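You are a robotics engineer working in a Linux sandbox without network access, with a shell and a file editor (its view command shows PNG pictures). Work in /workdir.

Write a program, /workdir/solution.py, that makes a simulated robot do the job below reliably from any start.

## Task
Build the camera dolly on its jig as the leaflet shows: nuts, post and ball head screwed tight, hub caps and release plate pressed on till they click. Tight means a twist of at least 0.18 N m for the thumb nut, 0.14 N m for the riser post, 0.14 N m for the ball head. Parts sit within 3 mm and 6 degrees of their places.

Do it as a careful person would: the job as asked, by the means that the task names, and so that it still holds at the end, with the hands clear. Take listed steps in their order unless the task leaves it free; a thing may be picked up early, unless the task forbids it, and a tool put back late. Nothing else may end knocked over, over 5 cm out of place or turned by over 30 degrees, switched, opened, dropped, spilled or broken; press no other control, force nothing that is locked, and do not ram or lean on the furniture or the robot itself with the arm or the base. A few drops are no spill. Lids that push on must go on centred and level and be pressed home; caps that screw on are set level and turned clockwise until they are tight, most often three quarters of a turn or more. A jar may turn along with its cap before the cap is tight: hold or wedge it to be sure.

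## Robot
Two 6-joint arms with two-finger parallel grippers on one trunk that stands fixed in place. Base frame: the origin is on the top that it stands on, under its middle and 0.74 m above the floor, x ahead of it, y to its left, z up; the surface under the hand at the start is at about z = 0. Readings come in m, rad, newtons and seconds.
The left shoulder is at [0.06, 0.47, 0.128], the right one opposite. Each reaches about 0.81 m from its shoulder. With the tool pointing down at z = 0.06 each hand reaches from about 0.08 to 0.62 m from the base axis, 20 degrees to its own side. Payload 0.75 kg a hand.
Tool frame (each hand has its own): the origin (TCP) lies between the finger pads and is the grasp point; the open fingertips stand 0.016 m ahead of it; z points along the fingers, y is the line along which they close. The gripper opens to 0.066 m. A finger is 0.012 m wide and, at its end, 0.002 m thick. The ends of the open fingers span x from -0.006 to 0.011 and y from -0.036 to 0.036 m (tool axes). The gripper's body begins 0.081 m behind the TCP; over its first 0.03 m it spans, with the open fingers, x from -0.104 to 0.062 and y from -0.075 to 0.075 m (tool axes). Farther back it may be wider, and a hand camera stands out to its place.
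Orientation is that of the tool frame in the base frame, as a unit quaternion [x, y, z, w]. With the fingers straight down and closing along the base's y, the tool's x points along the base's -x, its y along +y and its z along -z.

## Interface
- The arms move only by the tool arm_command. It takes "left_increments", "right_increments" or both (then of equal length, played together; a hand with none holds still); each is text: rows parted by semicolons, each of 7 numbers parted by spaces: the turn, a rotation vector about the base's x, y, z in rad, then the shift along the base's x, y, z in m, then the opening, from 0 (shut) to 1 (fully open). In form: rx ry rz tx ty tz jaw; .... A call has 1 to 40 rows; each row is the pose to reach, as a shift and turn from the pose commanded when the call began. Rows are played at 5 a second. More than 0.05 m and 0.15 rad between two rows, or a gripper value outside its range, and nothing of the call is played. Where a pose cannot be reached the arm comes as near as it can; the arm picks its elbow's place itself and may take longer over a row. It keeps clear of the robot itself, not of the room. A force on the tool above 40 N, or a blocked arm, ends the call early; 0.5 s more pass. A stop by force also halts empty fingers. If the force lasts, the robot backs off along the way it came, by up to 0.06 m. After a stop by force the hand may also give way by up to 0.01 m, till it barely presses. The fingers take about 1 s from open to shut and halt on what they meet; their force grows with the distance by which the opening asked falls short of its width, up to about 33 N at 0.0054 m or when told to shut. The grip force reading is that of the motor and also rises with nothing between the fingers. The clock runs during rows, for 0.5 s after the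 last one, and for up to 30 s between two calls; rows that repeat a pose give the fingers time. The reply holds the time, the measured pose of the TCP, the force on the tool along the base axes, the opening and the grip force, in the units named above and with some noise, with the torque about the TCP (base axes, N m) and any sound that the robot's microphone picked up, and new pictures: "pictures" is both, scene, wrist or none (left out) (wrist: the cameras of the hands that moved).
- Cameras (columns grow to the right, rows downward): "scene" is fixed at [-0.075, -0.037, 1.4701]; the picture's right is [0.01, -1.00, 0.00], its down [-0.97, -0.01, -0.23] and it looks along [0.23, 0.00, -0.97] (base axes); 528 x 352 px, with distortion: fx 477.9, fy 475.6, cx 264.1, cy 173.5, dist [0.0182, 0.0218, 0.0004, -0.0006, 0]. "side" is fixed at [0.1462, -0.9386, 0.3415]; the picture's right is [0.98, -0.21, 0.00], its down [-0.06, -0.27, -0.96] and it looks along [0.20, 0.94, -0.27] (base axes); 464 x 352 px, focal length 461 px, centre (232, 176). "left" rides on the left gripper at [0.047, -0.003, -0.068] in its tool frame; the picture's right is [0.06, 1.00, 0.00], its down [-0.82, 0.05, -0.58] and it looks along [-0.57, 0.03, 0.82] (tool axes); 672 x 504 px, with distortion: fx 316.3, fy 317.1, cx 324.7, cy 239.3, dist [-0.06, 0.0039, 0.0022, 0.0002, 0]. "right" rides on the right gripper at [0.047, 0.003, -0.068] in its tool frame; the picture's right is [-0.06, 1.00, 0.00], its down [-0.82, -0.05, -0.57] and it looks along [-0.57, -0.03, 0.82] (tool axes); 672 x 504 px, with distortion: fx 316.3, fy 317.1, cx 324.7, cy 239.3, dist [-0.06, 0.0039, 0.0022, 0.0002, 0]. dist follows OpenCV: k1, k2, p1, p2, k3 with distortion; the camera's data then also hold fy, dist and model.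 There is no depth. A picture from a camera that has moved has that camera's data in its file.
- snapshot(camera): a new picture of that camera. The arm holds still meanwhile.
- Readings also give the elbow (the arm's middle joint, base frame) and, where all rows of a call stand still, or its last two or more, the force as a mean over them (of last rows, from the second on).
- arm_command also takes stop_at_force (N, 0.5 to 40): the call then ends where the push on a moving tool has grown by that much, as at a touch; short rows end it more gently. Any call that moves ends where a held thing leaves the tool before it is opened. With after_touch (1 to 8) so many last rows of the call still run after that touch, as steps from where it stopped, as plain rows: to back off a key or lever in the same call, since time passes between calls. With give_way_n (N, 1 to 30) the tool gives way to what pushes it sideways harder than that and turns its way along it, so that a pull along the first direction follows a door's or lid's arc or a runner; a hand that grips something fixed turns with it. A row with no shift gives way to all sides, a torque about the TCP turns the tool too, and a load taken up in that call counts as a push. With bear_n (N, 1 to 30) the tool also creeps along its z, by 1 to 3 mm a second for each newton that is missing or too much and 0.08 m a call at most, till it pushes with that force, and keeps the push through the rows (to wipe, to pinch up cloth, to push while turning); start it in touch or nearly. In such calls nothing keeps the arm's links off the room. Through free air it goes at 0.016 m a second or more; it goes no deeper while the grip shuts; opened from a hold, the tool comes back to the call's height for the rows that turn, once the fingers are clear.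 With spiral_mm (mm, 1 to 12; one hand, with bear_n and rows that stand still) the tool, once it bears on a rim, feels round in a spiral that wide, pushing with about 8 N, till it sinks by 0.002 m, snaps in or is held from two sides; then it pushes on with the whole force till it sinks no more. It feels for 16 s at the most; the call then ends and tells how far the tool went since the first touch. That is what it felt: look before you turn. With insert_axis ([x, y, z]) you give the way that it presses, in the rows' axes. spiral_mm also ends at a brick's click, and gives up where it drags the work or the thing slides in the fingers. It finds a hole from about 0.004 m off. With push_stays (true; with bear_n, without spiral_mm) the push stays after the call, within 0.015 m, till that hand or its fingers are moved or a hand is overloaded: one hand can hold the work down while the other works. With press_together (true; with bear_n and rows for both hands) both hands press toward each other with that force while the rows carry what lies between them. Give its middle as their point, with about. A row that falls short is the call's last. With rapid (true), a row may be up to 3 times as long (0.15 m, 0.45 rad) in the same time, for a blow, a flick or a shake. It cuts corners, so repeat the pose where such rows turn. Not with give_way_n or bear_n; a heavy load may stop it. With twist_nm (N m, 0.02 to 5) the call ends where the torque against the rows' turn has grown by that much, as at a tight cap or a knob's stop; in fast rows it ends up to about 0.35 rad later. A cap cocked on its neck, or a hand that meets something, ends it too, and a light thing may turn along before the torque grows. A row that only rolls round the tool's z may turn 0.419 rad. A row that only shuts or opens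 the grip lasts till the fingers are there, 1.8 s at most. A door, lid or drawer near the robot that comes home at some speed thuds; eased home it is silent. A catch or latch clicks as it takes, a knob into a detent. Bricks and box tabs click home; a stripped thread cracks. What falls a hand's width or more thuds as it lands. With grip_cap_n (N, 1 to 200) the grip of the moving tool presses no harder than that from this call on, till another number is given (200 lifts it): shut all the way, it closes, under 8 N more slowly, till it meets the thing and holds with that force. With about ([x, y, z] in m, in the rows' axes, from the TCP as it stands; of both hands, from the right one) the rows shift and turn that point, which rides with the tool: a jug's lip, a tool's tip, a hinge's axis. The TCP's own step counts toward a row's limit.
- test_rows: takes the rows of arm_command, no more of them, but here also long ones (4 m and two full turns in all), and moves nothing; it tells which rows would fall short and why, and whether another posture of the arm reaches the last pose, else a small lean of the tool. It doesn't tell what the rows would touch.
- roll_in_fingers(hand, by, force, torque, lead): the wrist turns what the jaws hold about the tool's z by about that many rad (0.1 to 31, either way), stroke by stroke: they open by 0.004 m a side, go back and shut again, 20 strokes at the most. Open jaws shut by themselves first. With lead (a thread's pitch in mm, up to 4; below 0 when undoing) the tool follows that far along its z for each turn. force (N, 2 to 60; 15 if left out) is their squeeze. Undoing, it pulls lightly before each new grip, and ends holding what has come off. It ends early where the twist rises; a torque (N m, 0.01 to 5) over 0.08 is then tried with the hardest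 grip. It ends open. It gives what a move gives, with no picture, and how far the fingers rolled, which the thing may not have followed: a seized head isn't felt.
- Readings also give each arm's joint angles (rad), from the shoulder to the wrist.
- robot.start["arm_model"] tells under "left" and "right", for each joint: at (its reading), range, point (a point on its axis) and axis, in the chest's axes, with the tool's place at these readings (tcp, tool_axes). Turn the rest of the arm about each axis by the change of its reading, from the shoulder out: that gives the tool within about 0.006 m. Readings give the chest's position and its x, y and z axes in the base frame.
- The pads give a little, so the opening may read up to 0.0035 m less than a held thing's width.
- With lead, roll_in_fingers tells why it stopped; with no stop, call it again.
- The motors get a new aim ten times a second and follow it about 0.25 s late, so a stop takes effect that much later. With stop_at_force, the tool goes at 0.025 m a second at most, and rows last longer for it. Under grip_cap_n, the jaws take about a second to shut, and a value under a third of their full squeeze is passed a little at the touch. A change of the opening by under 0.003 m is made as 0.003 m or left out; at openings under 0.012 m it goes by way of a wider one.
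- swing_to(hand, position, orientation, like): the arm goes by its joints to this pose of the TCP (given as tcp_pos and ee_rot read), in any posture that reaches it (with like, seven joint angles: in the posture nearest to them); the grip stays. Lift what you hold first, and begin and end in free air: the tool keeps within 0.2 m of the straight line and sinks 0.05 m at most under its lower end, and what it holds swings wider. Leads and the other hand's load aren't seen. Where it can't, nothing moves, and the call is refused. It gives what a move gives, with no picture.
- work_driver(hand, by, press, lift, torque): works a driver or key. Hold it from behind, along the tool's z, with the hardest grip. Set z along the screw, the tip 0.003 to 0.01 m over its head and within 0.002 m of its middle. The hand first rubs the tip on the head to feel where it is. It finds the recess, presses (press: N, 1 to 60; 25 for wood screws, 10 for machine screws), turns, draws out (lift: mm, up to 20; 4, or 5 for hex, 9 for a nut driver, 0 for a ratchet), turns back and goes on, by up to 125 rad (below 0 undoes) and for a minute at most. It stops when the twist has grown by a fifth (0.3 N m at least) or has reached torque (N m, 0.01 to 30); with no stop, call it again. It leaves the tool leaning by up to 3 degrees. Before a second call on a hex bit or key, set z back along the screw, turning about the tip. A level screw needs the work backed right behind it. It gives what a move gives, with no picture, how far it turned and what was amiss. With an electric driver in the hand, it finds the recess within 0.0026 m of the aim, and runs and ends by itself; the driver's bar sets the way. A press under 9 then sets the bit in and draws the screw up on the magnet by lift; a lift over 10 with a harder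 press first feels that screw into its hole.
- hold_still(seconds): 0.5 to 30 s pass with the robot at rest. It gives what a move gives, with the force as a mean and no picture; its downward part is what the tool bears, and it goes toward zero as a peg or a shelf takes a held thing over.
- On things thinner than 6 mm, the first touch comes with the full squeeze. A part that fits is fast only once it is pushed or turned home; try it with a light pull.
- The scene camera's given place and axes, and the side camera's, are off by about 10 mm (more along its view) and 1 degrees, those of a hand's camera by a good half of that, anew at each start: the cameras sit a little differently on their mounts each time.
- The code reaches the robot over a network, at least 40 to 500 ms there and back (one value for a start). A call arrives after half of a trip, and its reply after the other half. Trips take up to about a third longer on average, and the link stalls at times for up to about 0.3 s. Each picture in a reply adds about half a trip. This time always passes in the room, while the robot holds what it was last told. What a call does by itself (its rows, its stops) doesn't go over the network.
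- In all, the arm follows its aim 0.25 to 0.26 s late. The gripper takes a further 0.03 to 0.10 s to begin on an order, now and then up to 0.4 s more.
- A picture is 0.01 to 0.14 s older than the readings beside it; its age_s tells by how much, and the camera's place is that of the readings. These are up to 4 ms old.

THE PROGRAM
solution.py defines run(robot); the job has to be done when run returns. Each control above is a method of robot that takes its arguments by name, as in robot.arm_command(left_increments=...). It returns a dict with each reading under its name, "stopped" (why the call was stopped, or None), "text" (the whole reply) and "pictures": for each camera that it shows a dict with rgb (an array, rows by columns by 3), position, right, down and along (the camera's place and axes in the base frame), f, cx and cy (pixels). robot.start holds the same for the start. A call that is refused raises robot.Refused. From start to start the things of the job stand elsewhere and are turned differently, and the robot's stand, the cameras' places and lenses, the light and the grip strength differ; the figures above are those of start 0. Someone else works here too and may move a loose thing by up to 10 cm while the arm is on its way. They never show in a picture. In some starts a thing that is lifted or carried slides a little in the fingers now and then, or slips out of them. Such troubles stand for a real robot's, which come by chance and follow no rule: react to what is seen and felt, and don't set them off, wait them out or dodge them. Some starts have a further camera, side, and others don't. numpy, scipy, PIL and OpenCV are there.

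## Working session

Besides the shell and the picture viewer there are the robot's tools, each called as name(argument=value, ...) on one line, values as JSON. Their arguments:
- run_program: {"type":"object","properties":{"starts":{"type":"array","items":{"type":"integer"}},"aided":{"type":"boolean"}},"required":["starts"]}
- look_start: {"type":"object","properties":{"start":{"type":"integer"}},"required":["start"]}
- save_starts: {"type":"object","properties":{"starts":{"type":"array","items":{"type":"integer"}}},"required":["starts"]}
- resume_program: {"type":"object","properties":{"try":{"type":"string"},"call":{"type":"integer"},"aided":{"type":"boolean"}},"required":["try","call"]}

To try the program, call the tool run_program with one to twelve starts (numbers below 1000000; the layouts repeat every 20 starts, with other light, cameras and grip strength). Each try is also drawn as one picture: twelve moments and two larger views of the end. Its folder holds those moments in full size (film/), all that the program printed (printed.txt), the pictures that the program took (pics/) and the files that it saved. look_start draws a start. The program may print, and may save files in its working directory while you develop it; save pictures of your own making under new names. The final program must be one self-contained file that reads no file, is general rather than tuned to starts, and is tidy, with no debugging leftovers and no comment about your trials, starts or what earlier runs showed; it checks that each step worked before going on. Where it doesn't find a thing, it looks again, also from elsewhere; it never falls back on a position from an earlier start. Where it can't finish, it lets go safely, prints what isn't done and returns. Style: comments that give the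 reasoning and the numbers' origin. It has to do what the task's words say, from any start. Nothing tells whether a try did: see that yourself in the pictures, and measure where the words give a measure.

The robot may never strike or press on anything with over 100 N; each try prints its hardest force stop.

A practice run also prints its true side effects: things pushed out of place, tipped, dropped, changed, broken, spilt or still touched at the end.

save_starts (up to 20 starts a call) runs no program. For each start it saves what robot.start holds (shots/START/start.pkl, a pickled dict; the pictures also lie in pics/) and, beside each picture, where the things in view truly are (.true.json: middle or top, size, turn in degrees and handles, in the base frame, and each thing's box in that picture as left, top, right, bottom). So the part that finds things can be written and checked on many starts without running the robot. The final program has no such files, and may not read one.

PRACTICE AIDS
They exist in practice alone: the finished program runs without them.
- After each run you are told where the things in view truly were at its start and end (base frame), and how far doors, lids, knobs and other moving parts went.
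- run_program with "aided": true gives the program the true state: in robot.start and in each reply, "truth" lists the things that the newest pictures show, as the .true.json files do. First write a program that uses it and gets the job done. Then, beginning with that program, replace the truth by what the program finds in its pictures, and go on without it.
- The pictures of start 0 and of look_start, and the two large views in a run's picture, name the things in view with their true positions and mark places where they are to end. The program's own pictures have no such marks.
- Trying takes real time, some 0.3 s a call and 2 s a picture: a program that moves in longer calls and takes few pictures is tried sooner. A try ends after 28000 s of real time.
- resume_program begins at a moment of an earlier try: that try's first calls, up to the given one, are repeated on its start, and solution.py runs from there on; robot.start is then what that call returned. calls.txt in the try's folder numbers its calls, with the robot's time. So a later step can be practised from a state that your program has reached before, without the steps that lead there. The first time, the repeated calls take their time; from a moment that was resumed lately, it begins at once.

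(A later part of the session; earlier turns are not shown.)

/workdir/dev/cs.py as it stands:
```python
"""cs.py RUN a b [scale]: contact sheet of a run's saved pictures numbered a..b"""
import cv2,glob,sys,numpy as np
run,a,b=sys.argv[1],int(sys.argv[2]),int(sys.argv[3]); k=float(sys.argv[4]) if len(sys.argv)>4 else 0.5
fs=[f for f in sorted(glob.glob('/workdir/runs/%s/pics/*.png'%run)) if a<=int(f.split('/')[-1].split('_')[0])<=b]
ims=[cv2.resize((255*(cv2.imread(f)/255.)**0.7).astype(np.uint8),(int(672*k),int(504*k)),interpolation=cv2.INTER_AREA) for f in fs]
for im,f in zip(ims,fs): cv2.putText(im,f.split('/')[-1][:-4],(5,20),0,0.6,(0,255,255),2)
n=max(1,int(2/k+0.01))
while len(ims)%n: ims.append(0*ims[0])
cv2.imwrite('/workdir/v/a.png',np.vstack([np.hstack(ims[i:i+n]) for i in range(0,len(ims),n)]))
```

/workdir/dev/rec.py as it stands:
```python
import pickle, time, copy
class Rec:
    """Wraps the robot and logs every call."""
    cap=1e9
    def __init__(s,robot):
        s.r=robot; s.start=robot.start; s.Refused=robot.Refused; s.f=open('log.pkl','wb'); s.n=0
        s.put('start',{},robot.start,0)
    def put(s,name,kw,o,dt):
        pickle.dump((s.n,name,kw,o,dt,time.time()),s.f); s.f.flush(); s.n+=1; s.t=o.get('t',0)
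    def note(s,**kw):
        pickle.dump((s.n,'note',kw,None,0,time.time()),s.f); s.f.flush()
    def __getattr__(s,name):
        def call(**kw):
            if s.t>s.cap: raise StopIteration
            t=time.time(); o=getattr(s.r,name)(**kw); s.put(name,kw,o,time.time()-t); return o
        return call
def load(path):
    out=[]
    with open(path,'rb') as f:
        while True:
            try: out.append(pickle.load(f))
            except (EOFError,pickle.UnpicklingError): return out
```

```bash
cd /workdir/src; cat f_kind.py
```

```text
# ---------------------------------------------------------------------------------------------
# The kinds of part: how they can lie and how they can be held
# ---------------------------------------------------------------------------------------------

STEEPEST = 58 * DEG     # tilted further, the hand meets the bench before the fingers meet a part


class Grasp:
    """The tool's pose T on a part: the pads' point pad (mm, tool frame) comes to at (mm, part
    frame), the fingers close along y and are pitched about it (degrees) from straight behind.
    Some grasps can mount the part. With some it is set down tipped, to fall flat by itself."""

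    def __init__(self, at, y, pitch, width, pad=(3, 0, 11), cost=0.0, mounts=False, behind=EZ,
                 tip=None):
        R = axes(rot(y * pitch * DEG) @ -behind, y)
        self.T = pose(R, (at - R @ pad) * MM)
        self.width, self.cost, self.mounts, self.tip = width * MM, cost, mounts, tip


class Kind:
    """turns map the shape onto itself, and twins nearly do. rests are the directions in the
    part that point up where it can be set down; others are those in which it may be found.
    A screwed part has a torque to reach and a thread's lead. gloss is the share of a polished
    part that, upright, may mirror the ground rather than show its own tint."""

    def __init__(self, name, shape, tint, turns, grasps, rests, others=(), twins=(), torque=0,
                 lead=0, gloss=0):
        self.name, self.shape, self.tint, self.gloss = name, shape, tint, gloss
        self.torque, self.lead = torque, lead * MM
        self.round, self.reversible = len(turns) > 4, turns[-1][2, 2] < 0
        self.turns, self.twins = (np.array([pose(R, shape.middle - R @ shape.middle) for R in Rs])
                                  for Rs in (turns, twins))
        self.grasps = [g for g in grasps if all(
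            clearance(shape, np.eye(4), *finger, MM) > 0
            for finger in fingers(g.T, g.width + 3 * MM))]
        self.rests = [unit(up) for up in rests]
        self.ups = self.rests + [unit(up) for up in others]

    def lying(self, up, count):
        """Orientations with that direction up, all round the compass."""
        R = turn_onto(up, EZ) if up[2] > -0.999 else rot(EY * np.pi)
        same = sum(norm(turn[:3, :3] @ up - up) < 1e-3 for turn in self.turns)
        return [rot(EZ * 2 * np.pi * k / count) @ R for k in range(max(count // same, 1))]

    def levelled(self, T):
        """A round part's pose, spun so that its y axis is level."""
        if not self.round or abs(T[2, 2]) > 0.999:
            return T
        return pose(axes(T[:3, 2], np.cross(EZ, T[:3, 2])), T[:3, 3])


def leaning(degrees, towards=EX):
    return EZ * np.cos(degrees * DEG) + towards * np.sin(degrees * DEG)


SPINS = [rot(EZ * k * 15 * DEG) for k in range(24)]
HALF_TURNS = [rot(axis * np.pi) for axis in (0 * EZ, EZ, EY, EX)]
PITCHES = range(-180, 180, 15)
ON_AXIS = (0, 0, 10)    # what is to be screwed is held on the axis that the wrist rolls about

# An axle that lies on its side is rolled past its tipping point (36 degrees) and let go.
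AXLES = Kind('axle', AXLE, silver, HALF_TURNS,
             [Grasp((x, 0, 10.5), EY, pitch, 22, cost=abs(x) / 40, mounts=not x and abs(pitch) < 20)
              for x in (0, 14, -14, 27, -27) for pitch in (0, 15, -15, 35, -35)]
             + [Grasp((x, 5, 8), EZ, 0, 16, cost=abs(x) / 40, behind=EY,
                      tip=pose(rot(EX * 44 * DEG))) for x in (0, 20, -20)]
             + [Grasp((x, 0, 8), EY, 0, 8, pad=(3, 0, 13), cost=2) for x in (46, -46)],
             [EZ], [EY])
NUTS = Kind('thumb nut', NUT, red, SPINS,
            [Grasp((0, 0, 10.5), EY, 0, 28, ON_AXIS, mounts=True)]
            + [Grasp((0, 0, 9.5 if abs(pitch) <= 90 else 6.3), EY, pitch, 28, (3, 0, 12))
               for pitch in PITCHES],
            [EZ, EX, -EX], [leaning(a) for a in (25, 50, 130, 155, 180)], HALF_TURNS[2:3],
            torque=0.18, lead=1)
# Wheels and caps go on with the hand leaning outward and its camera over the pin.
WHEELS = Kind('wheel', WHEEL, orange, SPINS + [R @ HALF_TURNS[2] for R in SPINS],
              [Grasp((0, 0, 11), EY, pitch, 52, (3, 0, 8), mounts=-80 < pitch < -40)
               for pitch in range(-90, 90, 15)], [EZ, EX, -EX])
# A cap that lies close alongside something can still be taken by its ends.
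CAPS = Kind('hub cap', CAP, black, SPINS,
            [Grasp((0, 0, 8), EY, pitch, 16.3, (3.5, 0, 13.8), mounts=-80 < pitch < -40)
             for pitch in PITCHES]
            + [Grasp((0, 0, 8), EZ * s, 0, 16, (3.5, 0, 13), cost=2, behind=EX) for s in (1, -1)],
            [EZ, EX, -EX], [-EZ], HALF_TURNS[2:3])
POSTS = Kind('riser post', POST, silver, SPINS,
             [Grasp((0, 0, 25), EY, 0, 24.8, ON_AXIS, mounts=True)]
             + [Grasp((0, 0, 21), EY, pitch, 24.8, (3, 0, 10)) for pitch in PITCHES],
             [EZ, EX, -EX], [], HALF_TURNS[2:3], torque=0.14, lead=1.6, gloss=0.6)
# The ball head lies on its base's rim and its clamp's edge, 78 degrees from upright.
HEADS = Kind('ball head', HEAD, black, HALF_TURNS[:2],
             [Grasp((0, 0, 50), y, 0, width, ON_AXIS, mounts=True)
              for y, width in ((EY, 43.4), (EX, 46.7))]
             + [Grasp((0, 0, 50), y, pitch, width, (3, 0, 9), cost=1.5)
                for y, width in ((EY, 43.4), (EX, 46.7)) for pitch in PITCHES]
             + [Grasp((0, 0, 20), R[:, 0], pitch * s, 34.2, (3, 0, 10))
                for R in SPINS[:12] for pitch in (42, 50, 65, 80, 130) for s in (1, -1)],
             [EZ] + [leaning(78, way) for way in (EX, EY, -EX, -EY)],
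             [-EZ, leaning(68, unit(EX + EY)), leaning(68, unit(EX - EY))], SPINS[1:12],
             torque=0.14, lead=1.6)
# The plate goes on held by its ends, where the clamp's stops are lower than its rails.
PLATES = Kind('release plate', PLATE, blue, HALF_TURNS[:2],
              [Grasp((0, 0, 7), EX, 0, 40, (3, 0, 12.6), mounts=True)]
              + [Grasp((0, 0, 7), y, pitch, width, (3, 0, 14))
                 for y, width in ((EY, 34), (EX, 40)) for pitch in PITCHES],
              [EZ, EX, EY, -EX, -EY], [leaning(a, way) for a in (22, 162) for way in (EX, EY)],
              [rot(EZ * 90 * DEG), *HALF_TURNS[2:]])
DECKS = Kind('deck', DECK, lambda rgb: np.maximum(black(rgb), silver(rgb)), HALF_TURNS[:1], [], [])
COUNTS = {AXLES: 2, NUTS: 2, WHEELS: 4, CAPS: 4, POSTS: 1, HEADS: 1, PLATES: 1}


class Part:
    """seat is the seat that it is on, if any; it is mounted once it is known to be fast there."""

    def __init__(self, kind, T):
        self.kind, self.shape, self.T = kind, kind.shape, T
        self.seat, self.mounted = None, False

    @property
    def middle(self):
        return carry(self.T, self.shape.middle)
```

```bash
cd /workdir/runs/027_start79; ls pics/*.png | xargs -n1 basename | tr '\n' ' '; echo; cat printed.txt; sed -n 425,490p calls.txt | tr '\n' ';'; ls film; cd ../../dev; python3 cs.py 027_start79 480 600 0.5
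```

```text
000_left.png 000_right.png 000_scene.png 000_side.png 006_left.png 007_left.png 008_left.png 010_left.png 011_left.png 013_left.png 015_right.png 017_right.png 018_right.png 020_right.png 021_right.png 023_right.png 024_right.png 031_right.png 046_right.png 047_right.png 053_right.png 067_right.png 070_left.png 076_left.png 151_left.png 154_right.png 159_right.png 230_right.png 232_left.png 239_left.png 251_left.png 253_right.png 260_right.png 274_right.png 277_left.png 283_left.png 295_left.png 299_right.png 304_right.png 316_right.png 319_left.png 324_left.png 339_left.png 341_right.png 346_right.png 361_right.png 363_left.png 368_left.png 383_left.png 385_right.png 390_right.png 399_right.png 415_right.png 417_left.png 424_left.png 430_left.png 431_left.png 436_left.png 478_left.png 480_right.png 486_right.png 493_right.png 495_left.png 501_left.png 544_left.png 547_right.png 554_right.png 559_right.png 562_left.png 567_left.png 571_left.png 580_left.png 
425 863.0 s swing_to;426 863.8 s arm_command;427 864.6 s arm_command;428 865.4 s arm_command;429 866.2 s arm_command;430 867.0 s arm_command;431 868.4 s arm_command;432 869.2 s swing_to;433 871.2 s arm_command;434 875.6 s arm_command;435 879.5 s arm_command;436 880.8 s swing_to;437 882.9 s arm_command;438 884.3 s arm_command;439 885.9 s arm_command;440 894.7 s arm_command;441 901.7 s arm_command;442 902.8 s swing_to;443 903.8 s arm_command;444 906.1 s arm_command;445 907.5 s arm_command;446 908.3 s swing_to;447 910.3 s arm_command;448 918.6 s arm_command;449 922.9 s arm_command;450 924.2 s swing_to;451 926.2 s arm_command;452 927.7 s arm_command;453 929.1 s arm_command;454 937.9 s arm_command;455 940.5 s arm_command;456 942.7 s swing_to;457 944.1 s arm_command;458 947.9 s arm_command;459 948.9 s arm_command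;460 950.2 s arm_command;461 953.7 s arm_command;462 955.1 s arm_command;463 955.9 s swing_to;464 957.1 s arm_command;465 960.1 s arm_command;466 961.8 s arm_command;467 963.2 s arm_command;468 964.0 s arm_command;469 967.0 s arm_command;470 968.4 s arm_command;471 969.2 s swing_to;472 970.8 s arm_command;473 973.8 s arm_command;474 975.6 s arm_command;475 977.1 s arm_command;476 977.9 s arm_command;477 980.9 s arm_command;478 982.3 s arm_command;479 983.1 s swing_to;480 984.7 s arm_command;481 987.7 s arm_command;482 989.5 s arm_command;483 990.9 s arm_command;484 991.7 s arm_command;485 993.5 s arm_command;486 994.3 s arm_command;487 999.2 s arm_command;488 1000.0 s swing_to;489 1001.3 s arm_command;490 1002.1 s arm_command;00_0s.png
01_38s.png
02_114s.png
03_148s.png
04_190s.png
05_270s.png
06_333s.png
07_467s.png
08_585s.png
09_727s.png
10_1001s.png
11_1096s.png
```

View /workdir/v/a.png

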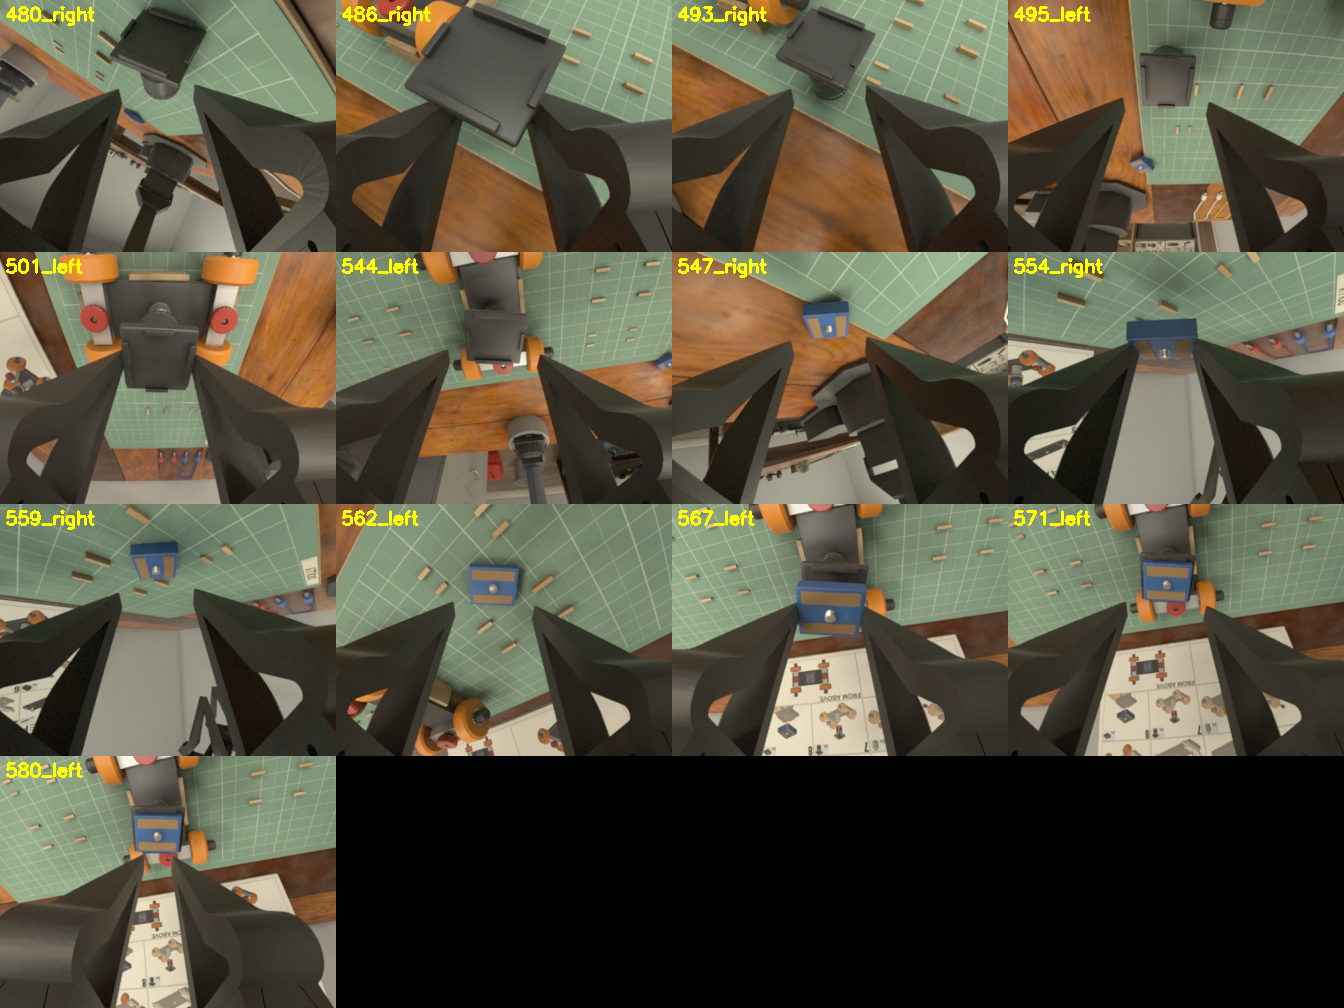

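```bash
cd /workdir/dev; cat r11.py; cat r8.py; cat lib.py; cat /workdir/runs/027_start87/printed.txt
```

```text
exec(open('r8.py').read().split('tally=')[0].replace('sys.argv[1]','"0"').replace('sys.argv[2]','"0"').replace('sys.argv[3]','"0"'))
lib.trace=lambda *a: print(*a)
f=[f for f in sorted(glob.glob('/workdir/runs/02*_start*/c01.ck')) if int(f.split('start')[1].split('/')[0])%20==7][-1]; print(f)
s=restore(f); seat,arms=seat_of(s,1); part=s.loose(AXLES)[0]; print('leaflet',s.leaflet[:2,3],rotvec(s.leaflet[:3,:3])/DEG)
R=rot(EZ*86*DEG)@rot(EX*90*DEG); part.T=rested(AXLE,pose(R,np.array([173,117,11])*MM-R@AXLE.middle))
names={id(v):k for k,v in vars(lib).items() if isinstance(v,Shape)}
print('gap to leaflet',clearance(AXLE,part.T,LEAFLET,s.leaflet,0.05))
a=s.arms[0]; things=s.obstacles(a,part,False)
for g in AXLES.grasps:
    for turn in AXLES.turns:
        tool=part.T@turn@g.T
        if angle(tool[:3,2],-EZ)<STEEPEST and abs(tool[2,1])<0.6:
            r=s.strain(a,tool,4*DEG)
            if r:
                movers=a.body(a.solve(r[0]),g.width+4*MM)
                print(AXLES.grasps.index(g),min((round(clearance(sh,Tm,*th,0.03)*1e3,1),names.get(id(sh),'finger'),names.get(id(th[0]),'?')) for sh,Tm in movers for th in things))
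t=time.process_time(); print(s.plan(seat,[part],arms) is not None,time.process_time()-t)
# a part about to be taken is moved by up to 10 cm: is there a plan?
from lib import *
import lib,sys
rng=np.random.default_rng(int(sys.argv[1])); t_end=time.time()+float(sys.argv[2]); stages=eval(sys.argv[3])
runs=[r for r in glob.glob('/workdir/runs/02[123]_start*') if os.path.exists(r+'/c14.ck')]
class Got(Exception): pass
def seat_of(s,k):
    """the k-th seat and its arms, by running build over what is mounted"""
    def mount(seat,arms):
        for p in s.parts:
            if p.mounted and p.kind is seat.kind and seat.offset(p.T)[0]<0.006 and abs(seat.offset(p.T)[1])<0.006: return p
        raise Got(seat,arms)
    s.mount=mount
    try: s.build()
    except Got as g: return g.args
tally=collections.Counter(); bad=collections.Counter()
while time.time()<t_end:
    run=runs[rng.integers(len(runs))]; k=stages[rng.integers(len(stages))]
    try: s=restore(run+'/c%02d.ck'%k)
    except Exception as e: continue
    seat,arms=seat_of(s,k); loose=s.loose(seat.kind)
    if not loose: continue
    part=min(loose,key=lambda p:abs(p.middle[1])); kind=part.kind
    up=min(kind.rests+kind.ups,key=lambda u:-u@part.T[2,:3]) if not kind.round else None
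    for _ in range(50):
        a=rng.uniform(0,2*np.pi); d=rng.uniform(0.04,0.1); R=rot(EZ*rng.normal()*0.2)@part.T[:3,:3]
        p=part.middle+d*np.array([np.cos(a),np.sin(a),0]); T=rested(part.shape,pose(R,p-R@part.shape.middle))
        things=s.obstacles(s.arms[0],part,False)
        if min(clearance(part.shape,T,*th,0.01) for th in things)>0.003 and not any(sunk_in(part.shape,T,*th) for th in things): break
    else: continue
    part.T=T; plan=s.plan(seat,[part],arms); tally[kind.name]+=1
    if plan is None:
        bad[kind.name]+=1
        gapmin=min(clearance(part.shape,T,*th,0.05) for th in things)
        print(run[-12:],k,kind.name,np.round(part.middle*1e3),np.round(part.T[:3,2],2),'gap %.0f'%(gapmin*1e3),'picks',sum(s.way_at(a,g,part,part.T) is not None for a in s.arms for g in kind.grasps),flush=True)
print({k:(bad[k],n) for k,n in tally.items()})
import glob,os
exec(compile(''.join(open(f).read() for f in sorted(glob.glob(os.environ.get('SRC','/workdir/src')+'/[a-y]_*.py'))),'/workdir/dev/_all.py','exec'))
open('/workdir/dev/_all.py','w').write(''.join(open(f).read() for f in sorted(glob.glob(os.environ.get('SRC','/workdir/src')+'/[a-y]_*.py'))))
import pickle, time
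from rec import Rec, load
from cam import save, sheet
np.set_printoptions(precision=2,suppress=True,linewidth=200,floatmode='fixed')
class Fake:
    def __init__(s,start): s.start=start
def replay(path, final=True):
    """views of a log, located with the calibration"""
    log=load(path); st=log[0][3]
    arms={h:Arm(Fake(st),h) for h in ('left','right')}; views=[]
    for n,name,kw,o,dt,tm in log:
        if name=='note':
            if views: views[-1].notes.update(kw)
            continue
        if o is None or 'left_tcp_pos' not in o: continue
        for h,a in arms.items():
            a.take(o)
        for h,a in arms.items():
            if h in (o.get('pictures') or {}):
                v=a.locate(o['pictures'][h],True); v.n=n; v.notes={}; v.q=a.q; v.truth=o.get('truth'); v.qs={k:b.q for k,b in arms.items()}; v.widths={k:b.width for k,b in arms.items()}; views.append(v)
    if final:
        for v in views:
            exp=v.arm.camera_model(v.q)[0]; v.miss=gap(v.T,exp)
            v.T=exp; L=v.grid_points()
            if L is not None and v.on_grid: v.fit_grid(*L[:2],np.diag(MODEL_ERROR**2))
            v.tool=v.T@inv(v.arm.camera)
    return arms,views
def overlay(v,items,p=None,half=0.05,px=500,gamma=0.6,label=''):
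    if p is None: im=v.rgb.copy(); k=1; M=np.eye(3)[:2]
    else:
        p=np.array(p,float); c=v.project(p); d=norm(p-v.T[:3,3]); r=half/d*v.f; k=px/2/r
        M=np.array([[k,0,px/2-c[0]*k],[0,k,px/2-c[1]*k]])
        im=cv2.warpAffine(v.rgb,M,(px,px),flags=cv2.INTER_CUBIC)
    im=(255*(im/255.)**gamma).astype(np.uint8)
    for sh,T in items:
        P=carry(T,sh.points[sh.contour(carry(inv(T),v.T[:3,3]))[0]]); P=P[in_sight(v,P)]
        for u in v.project(P)*k+M[:,2]:
            if np.abs(u).max()<5000: cv2.circle(im,(int(u[0]*16),int(u[1]*16)),12,(0,255,255),-1,cv2.LINE_AA,4)
    cv2.putText(im,str(label),(5,22),0,0.6,(255,255,0),2); return im
def keep(name,im): cv2.imwrite(name+'.png',np.ascontiguousarray(im[...,::-1]))

_tf=[None,None]
def trace(*a):
    if _tf[0] is None: return
    r=_tf[1]; print('[%d %.0f]'%(r.n-1,r.t),*a,file=_tf[0]); _tf[0].flush()
def begin(robot):
    r=Rec(robot); _tf[:]=open('trace.txt','w'),r; return r

def picture_of(view,shape,T,label):
    if _tf[0] is None: return
    _tf.append(0); p=carry(T,shape.middle); im=overlay(view,[(shape,T)],p,max(0.028,shape.radius*1.15),300,label='%d %s'%(_tf[1].n-1,label))
    cv2.imwrite('o%03d.jpg'%(len(_tf)-2),np.ascontiguousarray(im[...,::-1]))

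def note(arm):
    if _tf[0] is None: return
    _tf[1].note(arm=arm.name,aim=arm.aim.copy(),q=arm.q.copy())
    ex=[l for l in arm.reply['text'].split('\n') if l.startswith('heard')]
    if ex: trace('   ',ex)
def checkpoint(s,name):
    """saves the program's state so that a resumed try can go on from here"""
    r=s.arms[0].robot
    for a in s.arms: a.robot=None
    with open(name+'.ck','wb') as f: _Pk(f).dump((r.n,s))
    for a in s.arms: a.robot=r
    trace('== checkpoint',name,'call',r.n-1)
def _consts():
    c={}
    for k in [*COUNTS,DECKS]:
        c[k.name]=k; c[k.name+'/shape']=k.shape
        for i,g in enumerate(k.grasps): c['%s/%d'%(k.name,i)]=g
    return c
class _Pk(pickle.Pickler):
    ids=None
    def persistent_id(s,o):
        if s.ids is None: s.ids={id(v):k for k,v in _consts().items()}
        return s.ids.get(id(o))
class _Un(pickle.Unpickler):
    def persistent_load(s,k): return _consts().get(k)
def restore(path,robot=None):
    n,s=_Un(open(path,'rb')).load()
    for k,v in dict(doubted=[],avoided=[],decoys=[],riding=False,failures=collections.Counter(),last_seen={}).items(): s.__dict__.setdefault(k,v)
    if robot is not None:
        robot.n=n
        for a in s.arms: a.robot=robot
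    return s
class Dev(Builder):
    upto=99; only=None; count=0
    def mount(s,seat,arms):
        s.count+=1
        if s.only is not None and s.count-1 not in s.only:
            p=Part(seat.kind,seat.T); p.seat=seat; return p
        for p in s.parts:
            if p.mounted and p.kind is seat.kind and seat.offset(p.T)[0]<0.006 and abs(seat.offset(p.T)[1])<0.006: return p
        k=sum(p.mounted for p in s.parts)
        if k>=s.upto: raise StopIteration
        checkpoint(s,'c%02d'%k)
        return Builder.mount(s,seat,arms)
def main(robot,ck=None,upto=99,only=None,cap=1e9,cls=None):
    import traceback
    robot=begin(robot); robot.cap=cap
    try:
        if ck: s=restore(ck,robot)
        else: s=(cls or Dev)(robot); s.survey()
        s.upto=upto; s.only=only; s.count=0; s.build()
        s.withdraw()
    except StopIteration: pass
    except Exception as e:
        trace(traceback.format_exc()); print('END',repr(e)[:200])
    print('mounted',sum(p.mounted for p in s.parts),'t %.0f calls %d cpu %.0f'%(robot.t,robot.n,time.process_time()))
def views_of(run):
    """all views of a run, located as the program did (with the scene object)"""
    log=load('/workdir/runs/'+run+'/log.pkl'); s=Dev(Fake(log[0][3])); V={}
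    for n,name,kw,o,dt,tm in log:
        if o is None: continue
        for a in s.arms: a.take(o)
        for a in s.arms:
            if a.fresh is not None: v=s.picture(a); v.n=n; V[n if n else a.name]=v
    return s,V
axle: the left arm was stopped: stopped in row 5 (left hand): the held thing left the tool; the commanded pose is now the measured one
axle: there is no way to take the axle to its place
axle: there is no way to take the axle to its place
axle: there is no way to take the axle to its place
axle: there is no way to take the axle to its place
axle: no axle is to be seen
axle: there is no way to take the axle to its place
axle: there is no way to take the axle to its place
axle: there is no way to take the axle to its place
axle: there is no way to take the axle to its place
axle: no axle is to be seen
axle: there is no way to take the axle to its place
axle: there is no way to take the axle to its place
axle: there is no way to take the axle to its place
Stopped, as the axle could not be put on. Not mounted: 1 x axle, 2 x thumb nut, 4 x wheel, 4 x hub cap, 1 x riser post, 1 x ball head, 1 x release plate
```

```bash
cd /workdir/src; cat g_scene.py
```

```text
# ---------------------------------------------------------------------------------------------
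# The scene: what is where, and the ways through it
# ---------------------------------------------------------------------------------------------

# Hand poses (x, y, z in mm and yaw in degrees; mirrored for the right hand) from which the
# cameras, looking straight down, show every spot of the mat and round it at least twice.
SURVEY = [(-10, 100, 190, 180), (70, 90, 220, 180), (80, 330, 200, -90), (10, 370, 220, -120),
          (-50, 300, 190, 0), (-20, 290, 200, 120)]
WORK_AREA = np.array([0.30, 0.56])
Match = collections.namedtuple('Match', 'T score weight cover')
FOUND = 0.42        # the score of a fit: good ones have 0.6 to 0.85, those to nothing under 0.3
AMPLE = 25 * MM     # room kept on the way: fast moves cut their corners by a centimetre or more


def outlying(point):
    """Whether a point is as far off the mat as the bench's other things lie."""
    return np.max(np.abs(point[:2]) - MAT_HALF) > 0.06


def sunk_in(shape, T, other, other_T):
    """Whether a shape lies inside another by more than a fit's error, as one fitted to a shadow
    does. A thin wall is never entered deeply, so the inner half of the shape must be clear too."""
    core = np.linspace(shape.middle, shape.probes, 5)[:3].reshape(-1, 3)
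    return (clearance(shape, T, other, other_T, 0) < -5 * MM
            or other.distance(carry(inv(other_T) @ T, core)).min() < 0)


class Scene:
    def __init__(self, robot):
        self.arms = [Arm(robot, 'left'), Arm(robot, 'right')]
        self.parts, self.deck, self.leaflet = [], Part(DECKS, np.eye(4)), pose(p=[0.17, 0, 0])
        self.riding = False     # whether the deck is out of its place in the jig
        self.decoys = []        # things on the bench that looked like parts and are none
        self.doubted = []       # points where what seemed to be a part could not be taken
        self.avoided = []       # spots of the mat where setting a part down has failed
        self.failures = collections.Counter()       # by (arm, grasp)
        self.last_seen = {}     # by kind: where a part that went missing was last

    def other(self, arm):
        return self.arms[arm is self.arms[0]]

    def loose(self, kind):
        return [part for part in self.parts if part.kind is kind and not part.mounted]

    def missing(self, kind):
        return COUNTS[kind] - sum(part.kind is kind for part in self.parts)

    def move(self, part, T):
        """Notes a new pose of a part, and so of all that sits on it."""
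        for rider in self.parts:
            if rider.seat and rider.seat.bearer is part:
                self.move(rider, T @ inv(part.T) @ rider.T)
        part.T = T

    # -- room to move -------------------------------------------------------------------------

    def fixtures(self):
        return [(shape, np.eye(4)) for shape in (JIG, *CRADLES)] + [(DECK, self.deck.T)]

    def obstacles(self, arm, but=None, other_arm=True):
        other = self.other(arm)
        return [*self.fixtures(), (LEAFLET, self.leaflet), (STAND, arm.base),
                *(other.body(other.q, other.width) if other_arm else []),
                *[(part.shape, part.T) for part in self.parts if part is not but]]

    def room(self, movers, things, enough, skim=0.0):
        """The movers' least gap to the things and (with skim added) to the ground, as far as it
        is under enough. The bulk of hand and arm is known less well, and is given 6 mm more."""
        centres = np.array([carry(T, shape.middle) for shape, T in things])
        radii = np.array([shape.radius for shape, _ in things])
        for shape, T in movers:
            more = 6 * MM if shape in (HAND, FOREARM) else 0
            P = carry(T, shape.probes)
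            height = (P[:, 2] - ground(P, 2 * MM)).min() - more
            enough = min(enough, height + skim * (height > -MM / 2))
            apart = np.linalg.norm(centres - carry(T, shape.middle), axis=1) - radii - shape.radius
            for k in np.flatnonzero(apart < enough + more):
                if enough > 0:
                    enough = clearance(shape, T, *things[k], enough + more) - more
        return enough

    def travel(self, arm, T, **options):
        """Takes the tool to T by the lowest way that has ample room."""
        goal, start = arm.solve(T), arm.tool()
        if goal is None:
            raise Trouble('a pose is out of reach')
        things, width = self.obstacles(arm, arm.held), max(arm.width, arm.jaw)

        def room_at(q):
            load = [(arm.held.shape, arm.tool(q) @ arm.grip)] if arm.held else []
            return self.room(arm.body(q, width) + load, things, AMPLE)

        ends, ways = [(start[:3, 3], room_at(arm.q)), (T[:3, 3], room_at(goal))], []
        # Any but a short way passes over whatever may have been moved into it: wheels are tallest.
        heights = [0] * (norm(gap(T, start)[:2]) < 0.04) + [0.1, 0.125, 0.15, 0.18, 0.21, 0.25]
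        midway = arm.tool((arm.q + goal) / 2)
        for detour, height in itertools.product((False, True), heights):
            stops = [shifted(end, EZ * (height - end[2, 3])) if end[2, 3] < height - 0.01 else None
                     for end in (start, T)]
            if detour and height:   # over the mat's middle line, between the mast and the leaflet
                stops.insert(1, pose(midway[:3, :3], [0, midway[1, 3], height]))
            stops = [arm.solve(arm.drawn_in(stop), 0) for stop in stops if stop is not None]
            stops = [arm.q] + [q for q in stops if q is not None] + [goal]
            path = [q for a, b in zip(stops, stops[1:]) for q in arm.joint_path(a, b)]
            # Near its ends, the way can't have much more room than they have.
            lack = max(min(AMPLE, *[room + norm(arm.tool(q)[:3, 3] - p) / 3 for p, room in ends])
                       - room_at(q) for q in path)
            ways.append((lack, path))
            if lack < 3 * MM:
                break
        lack, path = min(ways, key=lambda way: way[0])
        if lack > 18 * MM:
            raise Trouble('there is no clear way')
        arm.expect(arm.follow(path, **options))

    def park(self, arm):
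        """Puts an idle arm out of the other's way."""
        T = arm.tool()
        if T[1, 3] * arm.side < 0.27 or T[2, 3] < 0.12:
            R = turn_onto(T[:3, 2], -EZ) @ T[:3, :3]
            R = R if arm.solve(pose(R, [0, 0.33 * arm.side, 0.17])) is not None else DOWN
            self.travel(arm, pose(R, [0, 0.33 * arm.side, 0.17]))

    # -- looking ------------------------------------------------------------------------------

    def picture(self, arm, free=True):
        view, other = arm.view(), self.other(arm)
        slid = arm.locate(view, free)
        if slid is not None:
            self.leaflet = slid @ self.leaflet
            for each in self.arms:
                each.move_base(slid)
        view.robot = [*other.body(other.q, other.width), (STAND, arm.base)]
        return view

    def evidence(self, view, tint, but=None):
        """For each pixel, from -1 to 1, whether it shows something unknown of that tint."""
        like = [*fingers(view.tool, view.width), (LEAFLET, self.leaflet)]
        unlike = []
        (like if tint is black else unlike).extend([*view.robot, (DECK, self.deck.T)])
        (like if tint is orange else unlike).extend(self.fixtures()[:-1])
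        for part in self.parts:
            if part is not but:
                (like if part.kind.tint is tint else unlike).append((part.shape, part.T))
        e = 2 * tint(view.smooth) - 1
        e = np.where(silhouette(view, unlike), np.maximum(e, 0), e)
        return np.where(grown(silhouette(view, like), 2), 0, e).astype(np.float32)

    def blockers(self, point, but=None):
        things = [*self.fixtures(), *[(p.shape, p.T) for p in self.parts if p is not but]]
        return [(shape, T) for shape, T in things if shape not in CRADLES
                and norm(carry(T, shape.middle) - point) < shape.radius + 0.05]

    def match(self, kind, T, seen, cov, blockers, reaches=(8, 6, 4, 3, 2, 2)):
        """Fits a part to views and their evidence. Of two fits to one thing, the one that
        accounts for more edge weighs more."""
        T, edges, length = fit(kind.shape, kind.tint, T, [v for v, _ in seen], cov, reaches,
                               blockers)
        pro, told, area = np.sum([agreement(*pair, kind.shape, T) for pair in seen], axis=0)
        blank = max(0.15 * area - told, 0)      # before things of like colour, the edges decide
        filled = ((max(pro, 0) + 0.4 * blank)
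                  / (told - kind.gloss * abs(T[2, 2]) * (told - pro) + blank + 20))
        return Match(T, np.sqrt(edges * length / (length + 5) * filled),
                     (edges - 0.3) * length * filled, pro)

    def guesses(self, kind, view, evidence, pixel, floor=None):
        """The likeliest ways in which a part could lie at a pixel, by its silhouette: at the
        height given, or else on mat and bench."""
        shape = kind.shape

        def lying_at(pixel, R):
            T = pose(R, EZ * 0.02 - R @ shape.middle)
            for _ in range(2):
                height = carry(T, shape.middle)[2]
                T = pose(R, view.on_level([pixel], height)[0] - R @ shape.middle)
                T = (rested(shape, T) if floor is None else
                     shifted(T, EZ * (floor - carry(T, shape.corners)[:, 2].min())))
            return T

        distance = norm(view.on_level([pixel], 0.02)[0] - view.T[:3, 3])
        scale = 20 / (shape.radius * view.f / distance)     # the part spans about 40 pixels
        patch = cv2.warpAffine(cv2.GaussianBlur(evidence, (0, 0), 0.4 / scale),
                               np.c_[np.eye(2) * scale, 44 - pixel * scale], (89, 89))
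        found = []
        for up in kind.ups:
            tried = []
            for R in kind.lying(up, 32 if kind is AXLES else 16):
                inside = silhouette(view, [(shape, lying_at(pixel, R))], (61, 61),
                                    pixel - 30 / scale, scale)
                stencil = np.float32(1.5 * inside - 0.5 * grown(inside, 3))
                _, score, _, (x, y) = cv2.minMaxLoc(cv2.matchTemplate(patch, stencil, cv2.TM_CCORR))
                told = np.abs(stencil) * (0.3 + 0.7 * np.abs(patch[y:y + 61, x:x + 61]))
                tried.append((score / (told.sum() + 1), R, np.array([x, y]) - 14))
            found += enumerate(sorted(tried, key=lambda f: -f[0])[:3])
        # The best of each way up is let off more, as a face may be of a colour that tells nothing.
        top = max(score for _, (score, _, _) in found)
        return [lying_at(pixel + shift / scale, R) for rank, (score, R, shift) in found
                if score > max(0.35, top - (0.15 if rank else 0.4))]

    def seated(self, kind, found, seen, blockers):
        """A fit made exact by the ground, if the part stands on it: flat, where that fits."""
        shape, T = kind.shape, found.T
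        down = rested(shape, T)
        if abs(down[2, 3] - T[2, 3]) < 4 * MM:
            found = self.match(kind, down, seen, spread(3, 0.5, 3, 4), blockers)
        up, middle = T[2, :3], carry(T, shape.middle)
        face = unit(np.round(up) if not kind.round else
                    up * ([0, 0, 1] if abs(up[2]) > 0.7 else [1, 1, 0]))
        R = turn_onto(T[:3, :3] @ face, EZ) @ T[:3, :3]
        flat = pose(R, middle - R @ shape.middle)
        rise = ground(middle) - carry(flat, shape.corners)[:, 2].min()
        if angle(up, face) < 18 * DEG and abs(rise) < 6 * MM:
            flat = self.match(kind, shifted(flat, EZ * rise), seen, spread(3, 0.1, 0.2, 4),
                              blockers)
            if flat.weight > 0.85 * found.weight:
                return flat
        return found

    def best_views(self, seen, p):
        return sorted((pair for pair in seen if in_sight(pair[0], p[None])[0]),
                      key=lambda pair: norm(pair[0].T[:3, 3] - p))[:3]

    def spot_in_cradles(self, views):
        """Notes the wheels and caps that lie in their cradles, the caps' mouths to the deck."""
        for kind, cradles in ((WHEELS, CRADLES[:4]), (CAPS, CRADLES[4:])):
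            seen = [(view, self.evidence(view, kind.tint)) for view in views]
            for cradle in cradles:
                R = axes(EY * np.sign(cradle.middle[1]), EX)
                T = rested(kind.shape, pose(R, cradle.middle - R @ kind.shape.middle))
                pairs = self.best_views(seen, T[:3, 3])
                if pairs:
                    found = self.match(kind, T, pairs, spread(1.5, 0.2, 1, 3), [], (4, 3, 2, 2))
                    if found.score > 0.5:
                        self.parts.append(Part(kind, found.T))

    def spot(self, kind, views):
        """Looks for the parts of a kind that aren't known, and notes those that it finds."""
        wanted = self.missing(kind)
        seen = [(view, self.evidence(view, kind.tint)) for view in views] if wanted else []
        size = np.sort(kind.shape.high - kind.shape.low)
        blobs, found, tried = [], [], []
        for view, evidence in seen:
            mask = cv2.morphologyEx(np.uint8(evidence > 0), cv2.MORPH_OPEN, np.ones((3, 3)))
            mask = cv2.morphologyEx(mask, cv2.MORPH_CLOSE, np.ones((5, 5)))
            _, _, stats, centres = cv2.connectedComponentsWithStats(mask)
            for area, pixel in zip(stats[1:, 4], centres[1:]):
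                p = view.on_level([pixel], 0.02)[0]
                distance = norm(p - view.T[:3, 3])
                share = area / (view.f / distance) ** 2 / (0.65 * size[1] * size[2])
                if np.all(np.abs(p[:2]) < WORK_AREA) and distance < 0.42 and 0.2 < share < 4:
                    blobs.append((distance + 0.2 * abs(np.log(share)), p, view, evidence, pixel))
        for _, p, view, evidence, pixel in sorted(blobs, key=lambda blob: blob[0]):
            near = lambda q: norm((p - q)[:2]) < 0.8 * kind.shape.radius
            if sum(map(near, tried)) > 2 or any(near(part.middle) and score > 0.7
                                                for score, part in found):
                continue
            tried.append(p)
            guesses = self.guesses(kind, view, evidence, pixel)
            if 0 < np.max(np.abs(p[:2]) - MAT_HALF) < kind.shape.radius:    # just off the mat
                guesses += self.guesses(kind, view, evidence, pixel, 0)
            if np.all(np.abs(view.on_level([pixel], 0.055)[0, :2]) < [0.1, 0.05]):
                guesses += self.guesses(kind, view, evidence, pixel, DECK_Z)
            pairs, blockers = self.best_views(seen, p) or [(view, evidence)], self.blockers(p)
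            fits = [self.match(kind, T, pairs, spread(5, 4, 10, 10), blockers) for T in guesses]
            best = max(fits, key=lambda f: f.weight, default=None)
            if best and best.score > 0.4:
                best = self.untwinned(kind, best, pairs, spread(3, 1.5, 6, 6), blockers, True)
                best = self.seated(kind, best, pairs, blockers)
            if best and best.score > 0.5 and not any(sunk_in(kind.shape, best.T, *thing)
                                                     for thing in blockers):
                part = Part(kind, best.T)
                found.append((best.score - self.discount(part), part))
        for score, part in sorted(found, key=lambda f: -f[0]):
            if all(norm(part.middle - known.middle) > 0.8 * kind.shape.radius
                   for known in self.loose(kind)):
                trace('spot', kind.name, '%.2f' % score, part.middle * 1e3, part.T[2, :3], wanted)
                if wanted and score > 0.47:
                    self.parts.append(part)
                    wanted -= 1
                elif not wanted and outlying(part.middle):
                    self.decoys.append((kind, part.middle))
        return found

    def discount(self, part):
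        """What is taken off the score of a fit that may well be to something else."""
        near = lambda point: norm(point - part.middle) < 0.012
        decoy = any(kind is part.kind and near(point) for kind, point in self.decoys)
        return 0.12 * outlying(part.middle) + 0.3 * decoy + 0.1 * sum(map(near, self.doubted))

    def untwinned(self, kind, best, seen, cov, blockers, lying):
        """Of a fit and those of its twins, the one that accounts for clearly most. Only a part
        that lies about may be upside down."""
        twins = [self.match(kind, best.T @ twin, seen, cov, blockers)
                 for twin in kind.twins if lying or twin[2, 2] > 0]
        other = max(twins, key=lambda f: f.weight, default=best)
        trace('   twin %.1f %.1f' % (best.weight, other.weight))
        return other if other.weight > 1.1 * abs(best.weight) else best

    def sight(self, part, T, views, cov, wider=None, lying=False):
        """Fits a known part from the pose T on and, if that goes badly, from further afield as
        well. One that lies about may be any way up, and stands on the ground."""
        kind, blockers = part.kind, self.blockers(part.middle, part)
        seen = [(view, self.evidence(view, kind.tint, part)) for view in views]
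        best = self.match(kind, T, seen, cov, blockers)
        first = best.score
        if best.score < 0.62 and wider is not None:
            steps = np.random.default_rng(0).multivariate_normal(np.zeros(6), wider, 24)
            other = max((self.match(kind, nudged(T, step), seen, cov + wider, blockers,
                                    (16, 12, 8, 6, 4, 3, 2, 2)) for step in steps),
                        key=lambda f: f.score)
            best = other if other.score > best.score + 0.05 else best
        if part is not views[0].arm.held:
            best = self.untwinned(kind, best, seen, cov, blockers, lying)
        best = self.seated(kind, best, seen, blockers) if lying else best
        trace('  track', kind.name, '%.2f %.2f' % (first, best.score), gap(best.T, T) * 1e3, 'tilt %.1f' % (angle(best.T[:3, 2], EZ) / DEG))
        picture_of(views[-1], part.shape, best.T, kind.name + ' %.2f' % best.score)
        return best

    def track_lying(self, part, view):
        """Follows a part that lies about into a new view. Returns if it was found."""
        found = self.sight(part, part.T, [view], spread(3, 1, 1, 6), spread(7, 1, 0, 12), True)
        part.T = found.T if found.score > FOUND else part.T
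        return found.score > FOUND

    def track_deck(self, views):
        """The deck has about a millimetre of play in its jig, but a knock can leave it riding on
        the jig's wall. That is believed only if several views show it clearly."""
        blockers = [(part.shape, part.T) for part in self.parts] + [(JIG, np.eye(4))]

        def fitted(T, cov):
            return fit(DECK, DECKS.tint, T, views, cov, (8, 6, 4, 3, 2, 2), blockers)

        play, was = np.r_[1.2 * MM, 1.2 * MM, 0, 0, 0, 1.5 * DEG], gap(self.deck.T, np.eye(4))
        T, edges, length = fitted(nudged(np.eye(4), np.clip(was, -play, play)),
                                  spread(1, 0.05, 0.05, 0.7))
        others = [(fitted(self.deck.T, spread(1, 0.5, 1, 0.7)), 0.05)] if self.riding else []
        if edges < 0.4 and length > 150 and len(views) > 1:
            others += [(fitted(pose(rot(EZ * yaw * DEG), EY * y * MM), spread(2, 1, 2, 1.5)), 0.15)
                       for y, yaw in itertools.product((-4, -2, 0, 2, 4), (-2, 0, 2))]
        others = [f for f, margin in others if f[1] > max(edges, 0.3) + margin]
        trace('  deck first %.2f others' % edges, [round(f[1], 2) for f in others])
        T, edges, length = max(others, key=lambda f: f[1], default=(T, edges, length))
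        trace('  deck %.2f %.0f' % (edges, length), gap(T, np.eye(4)) * 1e3)
        picture_of(views[0], DECK, T, 'deck %.2f' % edges)
        if edges > 0.25 and length > 100:
            self.move(self.deck, T)
            self.riding = bool(others)

    def find_leaflet(self, views):
        """Fits the card's foot, then its ends, to where paper begins in the pictures."""
        papers = [silver(view.smooth) for view in views]

        def step(T, inner, outer):
            total = 0
            for view, paper in zip(views, papers):
                pixels = view.project(carry(T, np.array([inner, outer])))
                ok = np.all((pixels > 0) & (pixels < np.array(paper.shape[::-1]) - 1), (0, 2))
                x, y = pixels[:, ok].astype(int).T
                total += (paper[y, x] @ [1, -1]).sum()
            return total

        up, foot = leaning(29), np.outer(np.linspace(-0.15, 0.15, 40), EY)
        T = max((pose(rot(EZ * yaw * DEG), EX * x) for yaw in range(-9, 10)
                 for x in np.arange(0.14, 0.26, 0.003)),
                key=lambda T: step(T, foot + up * 0.004, foot - EX * 0.003))
        side = np.outer(np.linspace(0.005, 0.12, 30), up)
        inner, outer = (np.r_[side + EY * y, side - EY * y] for y in (0.206, 0.214))
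        self.leaflet = max((T @ pose(p=EY * y) for y in np.arange(-0.15, 0.15, 0.003)),
                           key=lambda T: step(T, inner, outer))

    def tour(self, arms):
        """Pictures of the whole work area, which also calibrate the arms."""
        views = []
        for arm in arms:
            self.park(self.other(arm))
            for x, y, z, yaw in SURVEY:
                R = rot(EZ * yaw * arm.side * DEG) @ rot(EY * 30 * DEG) @ DOWN
                self.travel(arm, arm.drawn_in(pose(R, np.array([x, y * arm.side, z]) * MM)),
                            picture=True)
                views.append(self.picture(arm))
        for view in views:
            if not view.on_grid:
                view.arm.locate(view, True)
        return views

    def look_at(self, arm, point, distance, unlike=()):
        """A view of a point, past the fingers, from another side than the views given."""
        things, choices = self.obstacles(arm), []
        ray = np.array([0, -np.sin(14 * DEG), np.cos(14 * DEG)])
        for spin, tilt in itertools.product(SPINS[::2], (-15, 0, 20)):
            C = pose(spin @ rot(EY * tilt * DEG) @ DOWN) @ arm.camera
            sight = C[:3, :3] @ ray
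            T = pose(C[:3, :3], point - sight * distance) @ inv(arm.camera)
            q = arm.solve(T, 0.15)
            if q is not None:
                parallax = min([angle(sight, point - v.T[:3, 3]) for v in unlike], default=1)
                choices.append((np.abs(q - arm.q).max() + 12 * max(0.7 - parallax, 0), T, q))
        for _, T, q in sorted(choices, key=lambda c: c[0]):
            if self.room(arm.body(q, arm.jaw), things, 0.02) >= 0.015:
                self.travel(arm, T, picture=True)
                return self.picture(arm)
        return None

    def look_round(self, point, distance):
        """Two views of a point, by the nearer arm."""
        arm = min(self.arms, key=lambda a: norm(carry(a.base, a.shoulder) - point))
        self.park(self.other(arm))
        arm.jaw, views = OPEN, []
        for _ in range(2):
            view = self.look_at(arm, point, distance, views)
            views += [view] if view else []
        return views

    def survey(self):
        for arm in self.arms:
            self.picture(arm)
            arm.resync()
        views = self.tour(self.arms)
        self.find_leaflet(views)
        self.track_deck(views)
        self.spot_in_cradles(views)
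        for kind in (WHEELS, NUTS, PLATES, AXLES, CAPS, HEADS, POSTS):
            self.spot(kind, views)

    def search(self, kind, near):
        """Finds a part that isn't known: round where it was last, or else anywhere."""
        known = len(self.loose(kind))
        for look in ([lambda: self.look_round(near * [1, 1, 0], 0.27)] * (near is not None)
                     + [lambda: self.tour(self.arms)]):
            views = look()
            self.track_deck(views)
            self.spot(kind, views)
            if len(self.loose(kind)) > known:
                return
        self.doubted.clear()    # with nothing else in sight, these deserve another try
        raise Trouble(f'no {kind.name} is to be seen')
```

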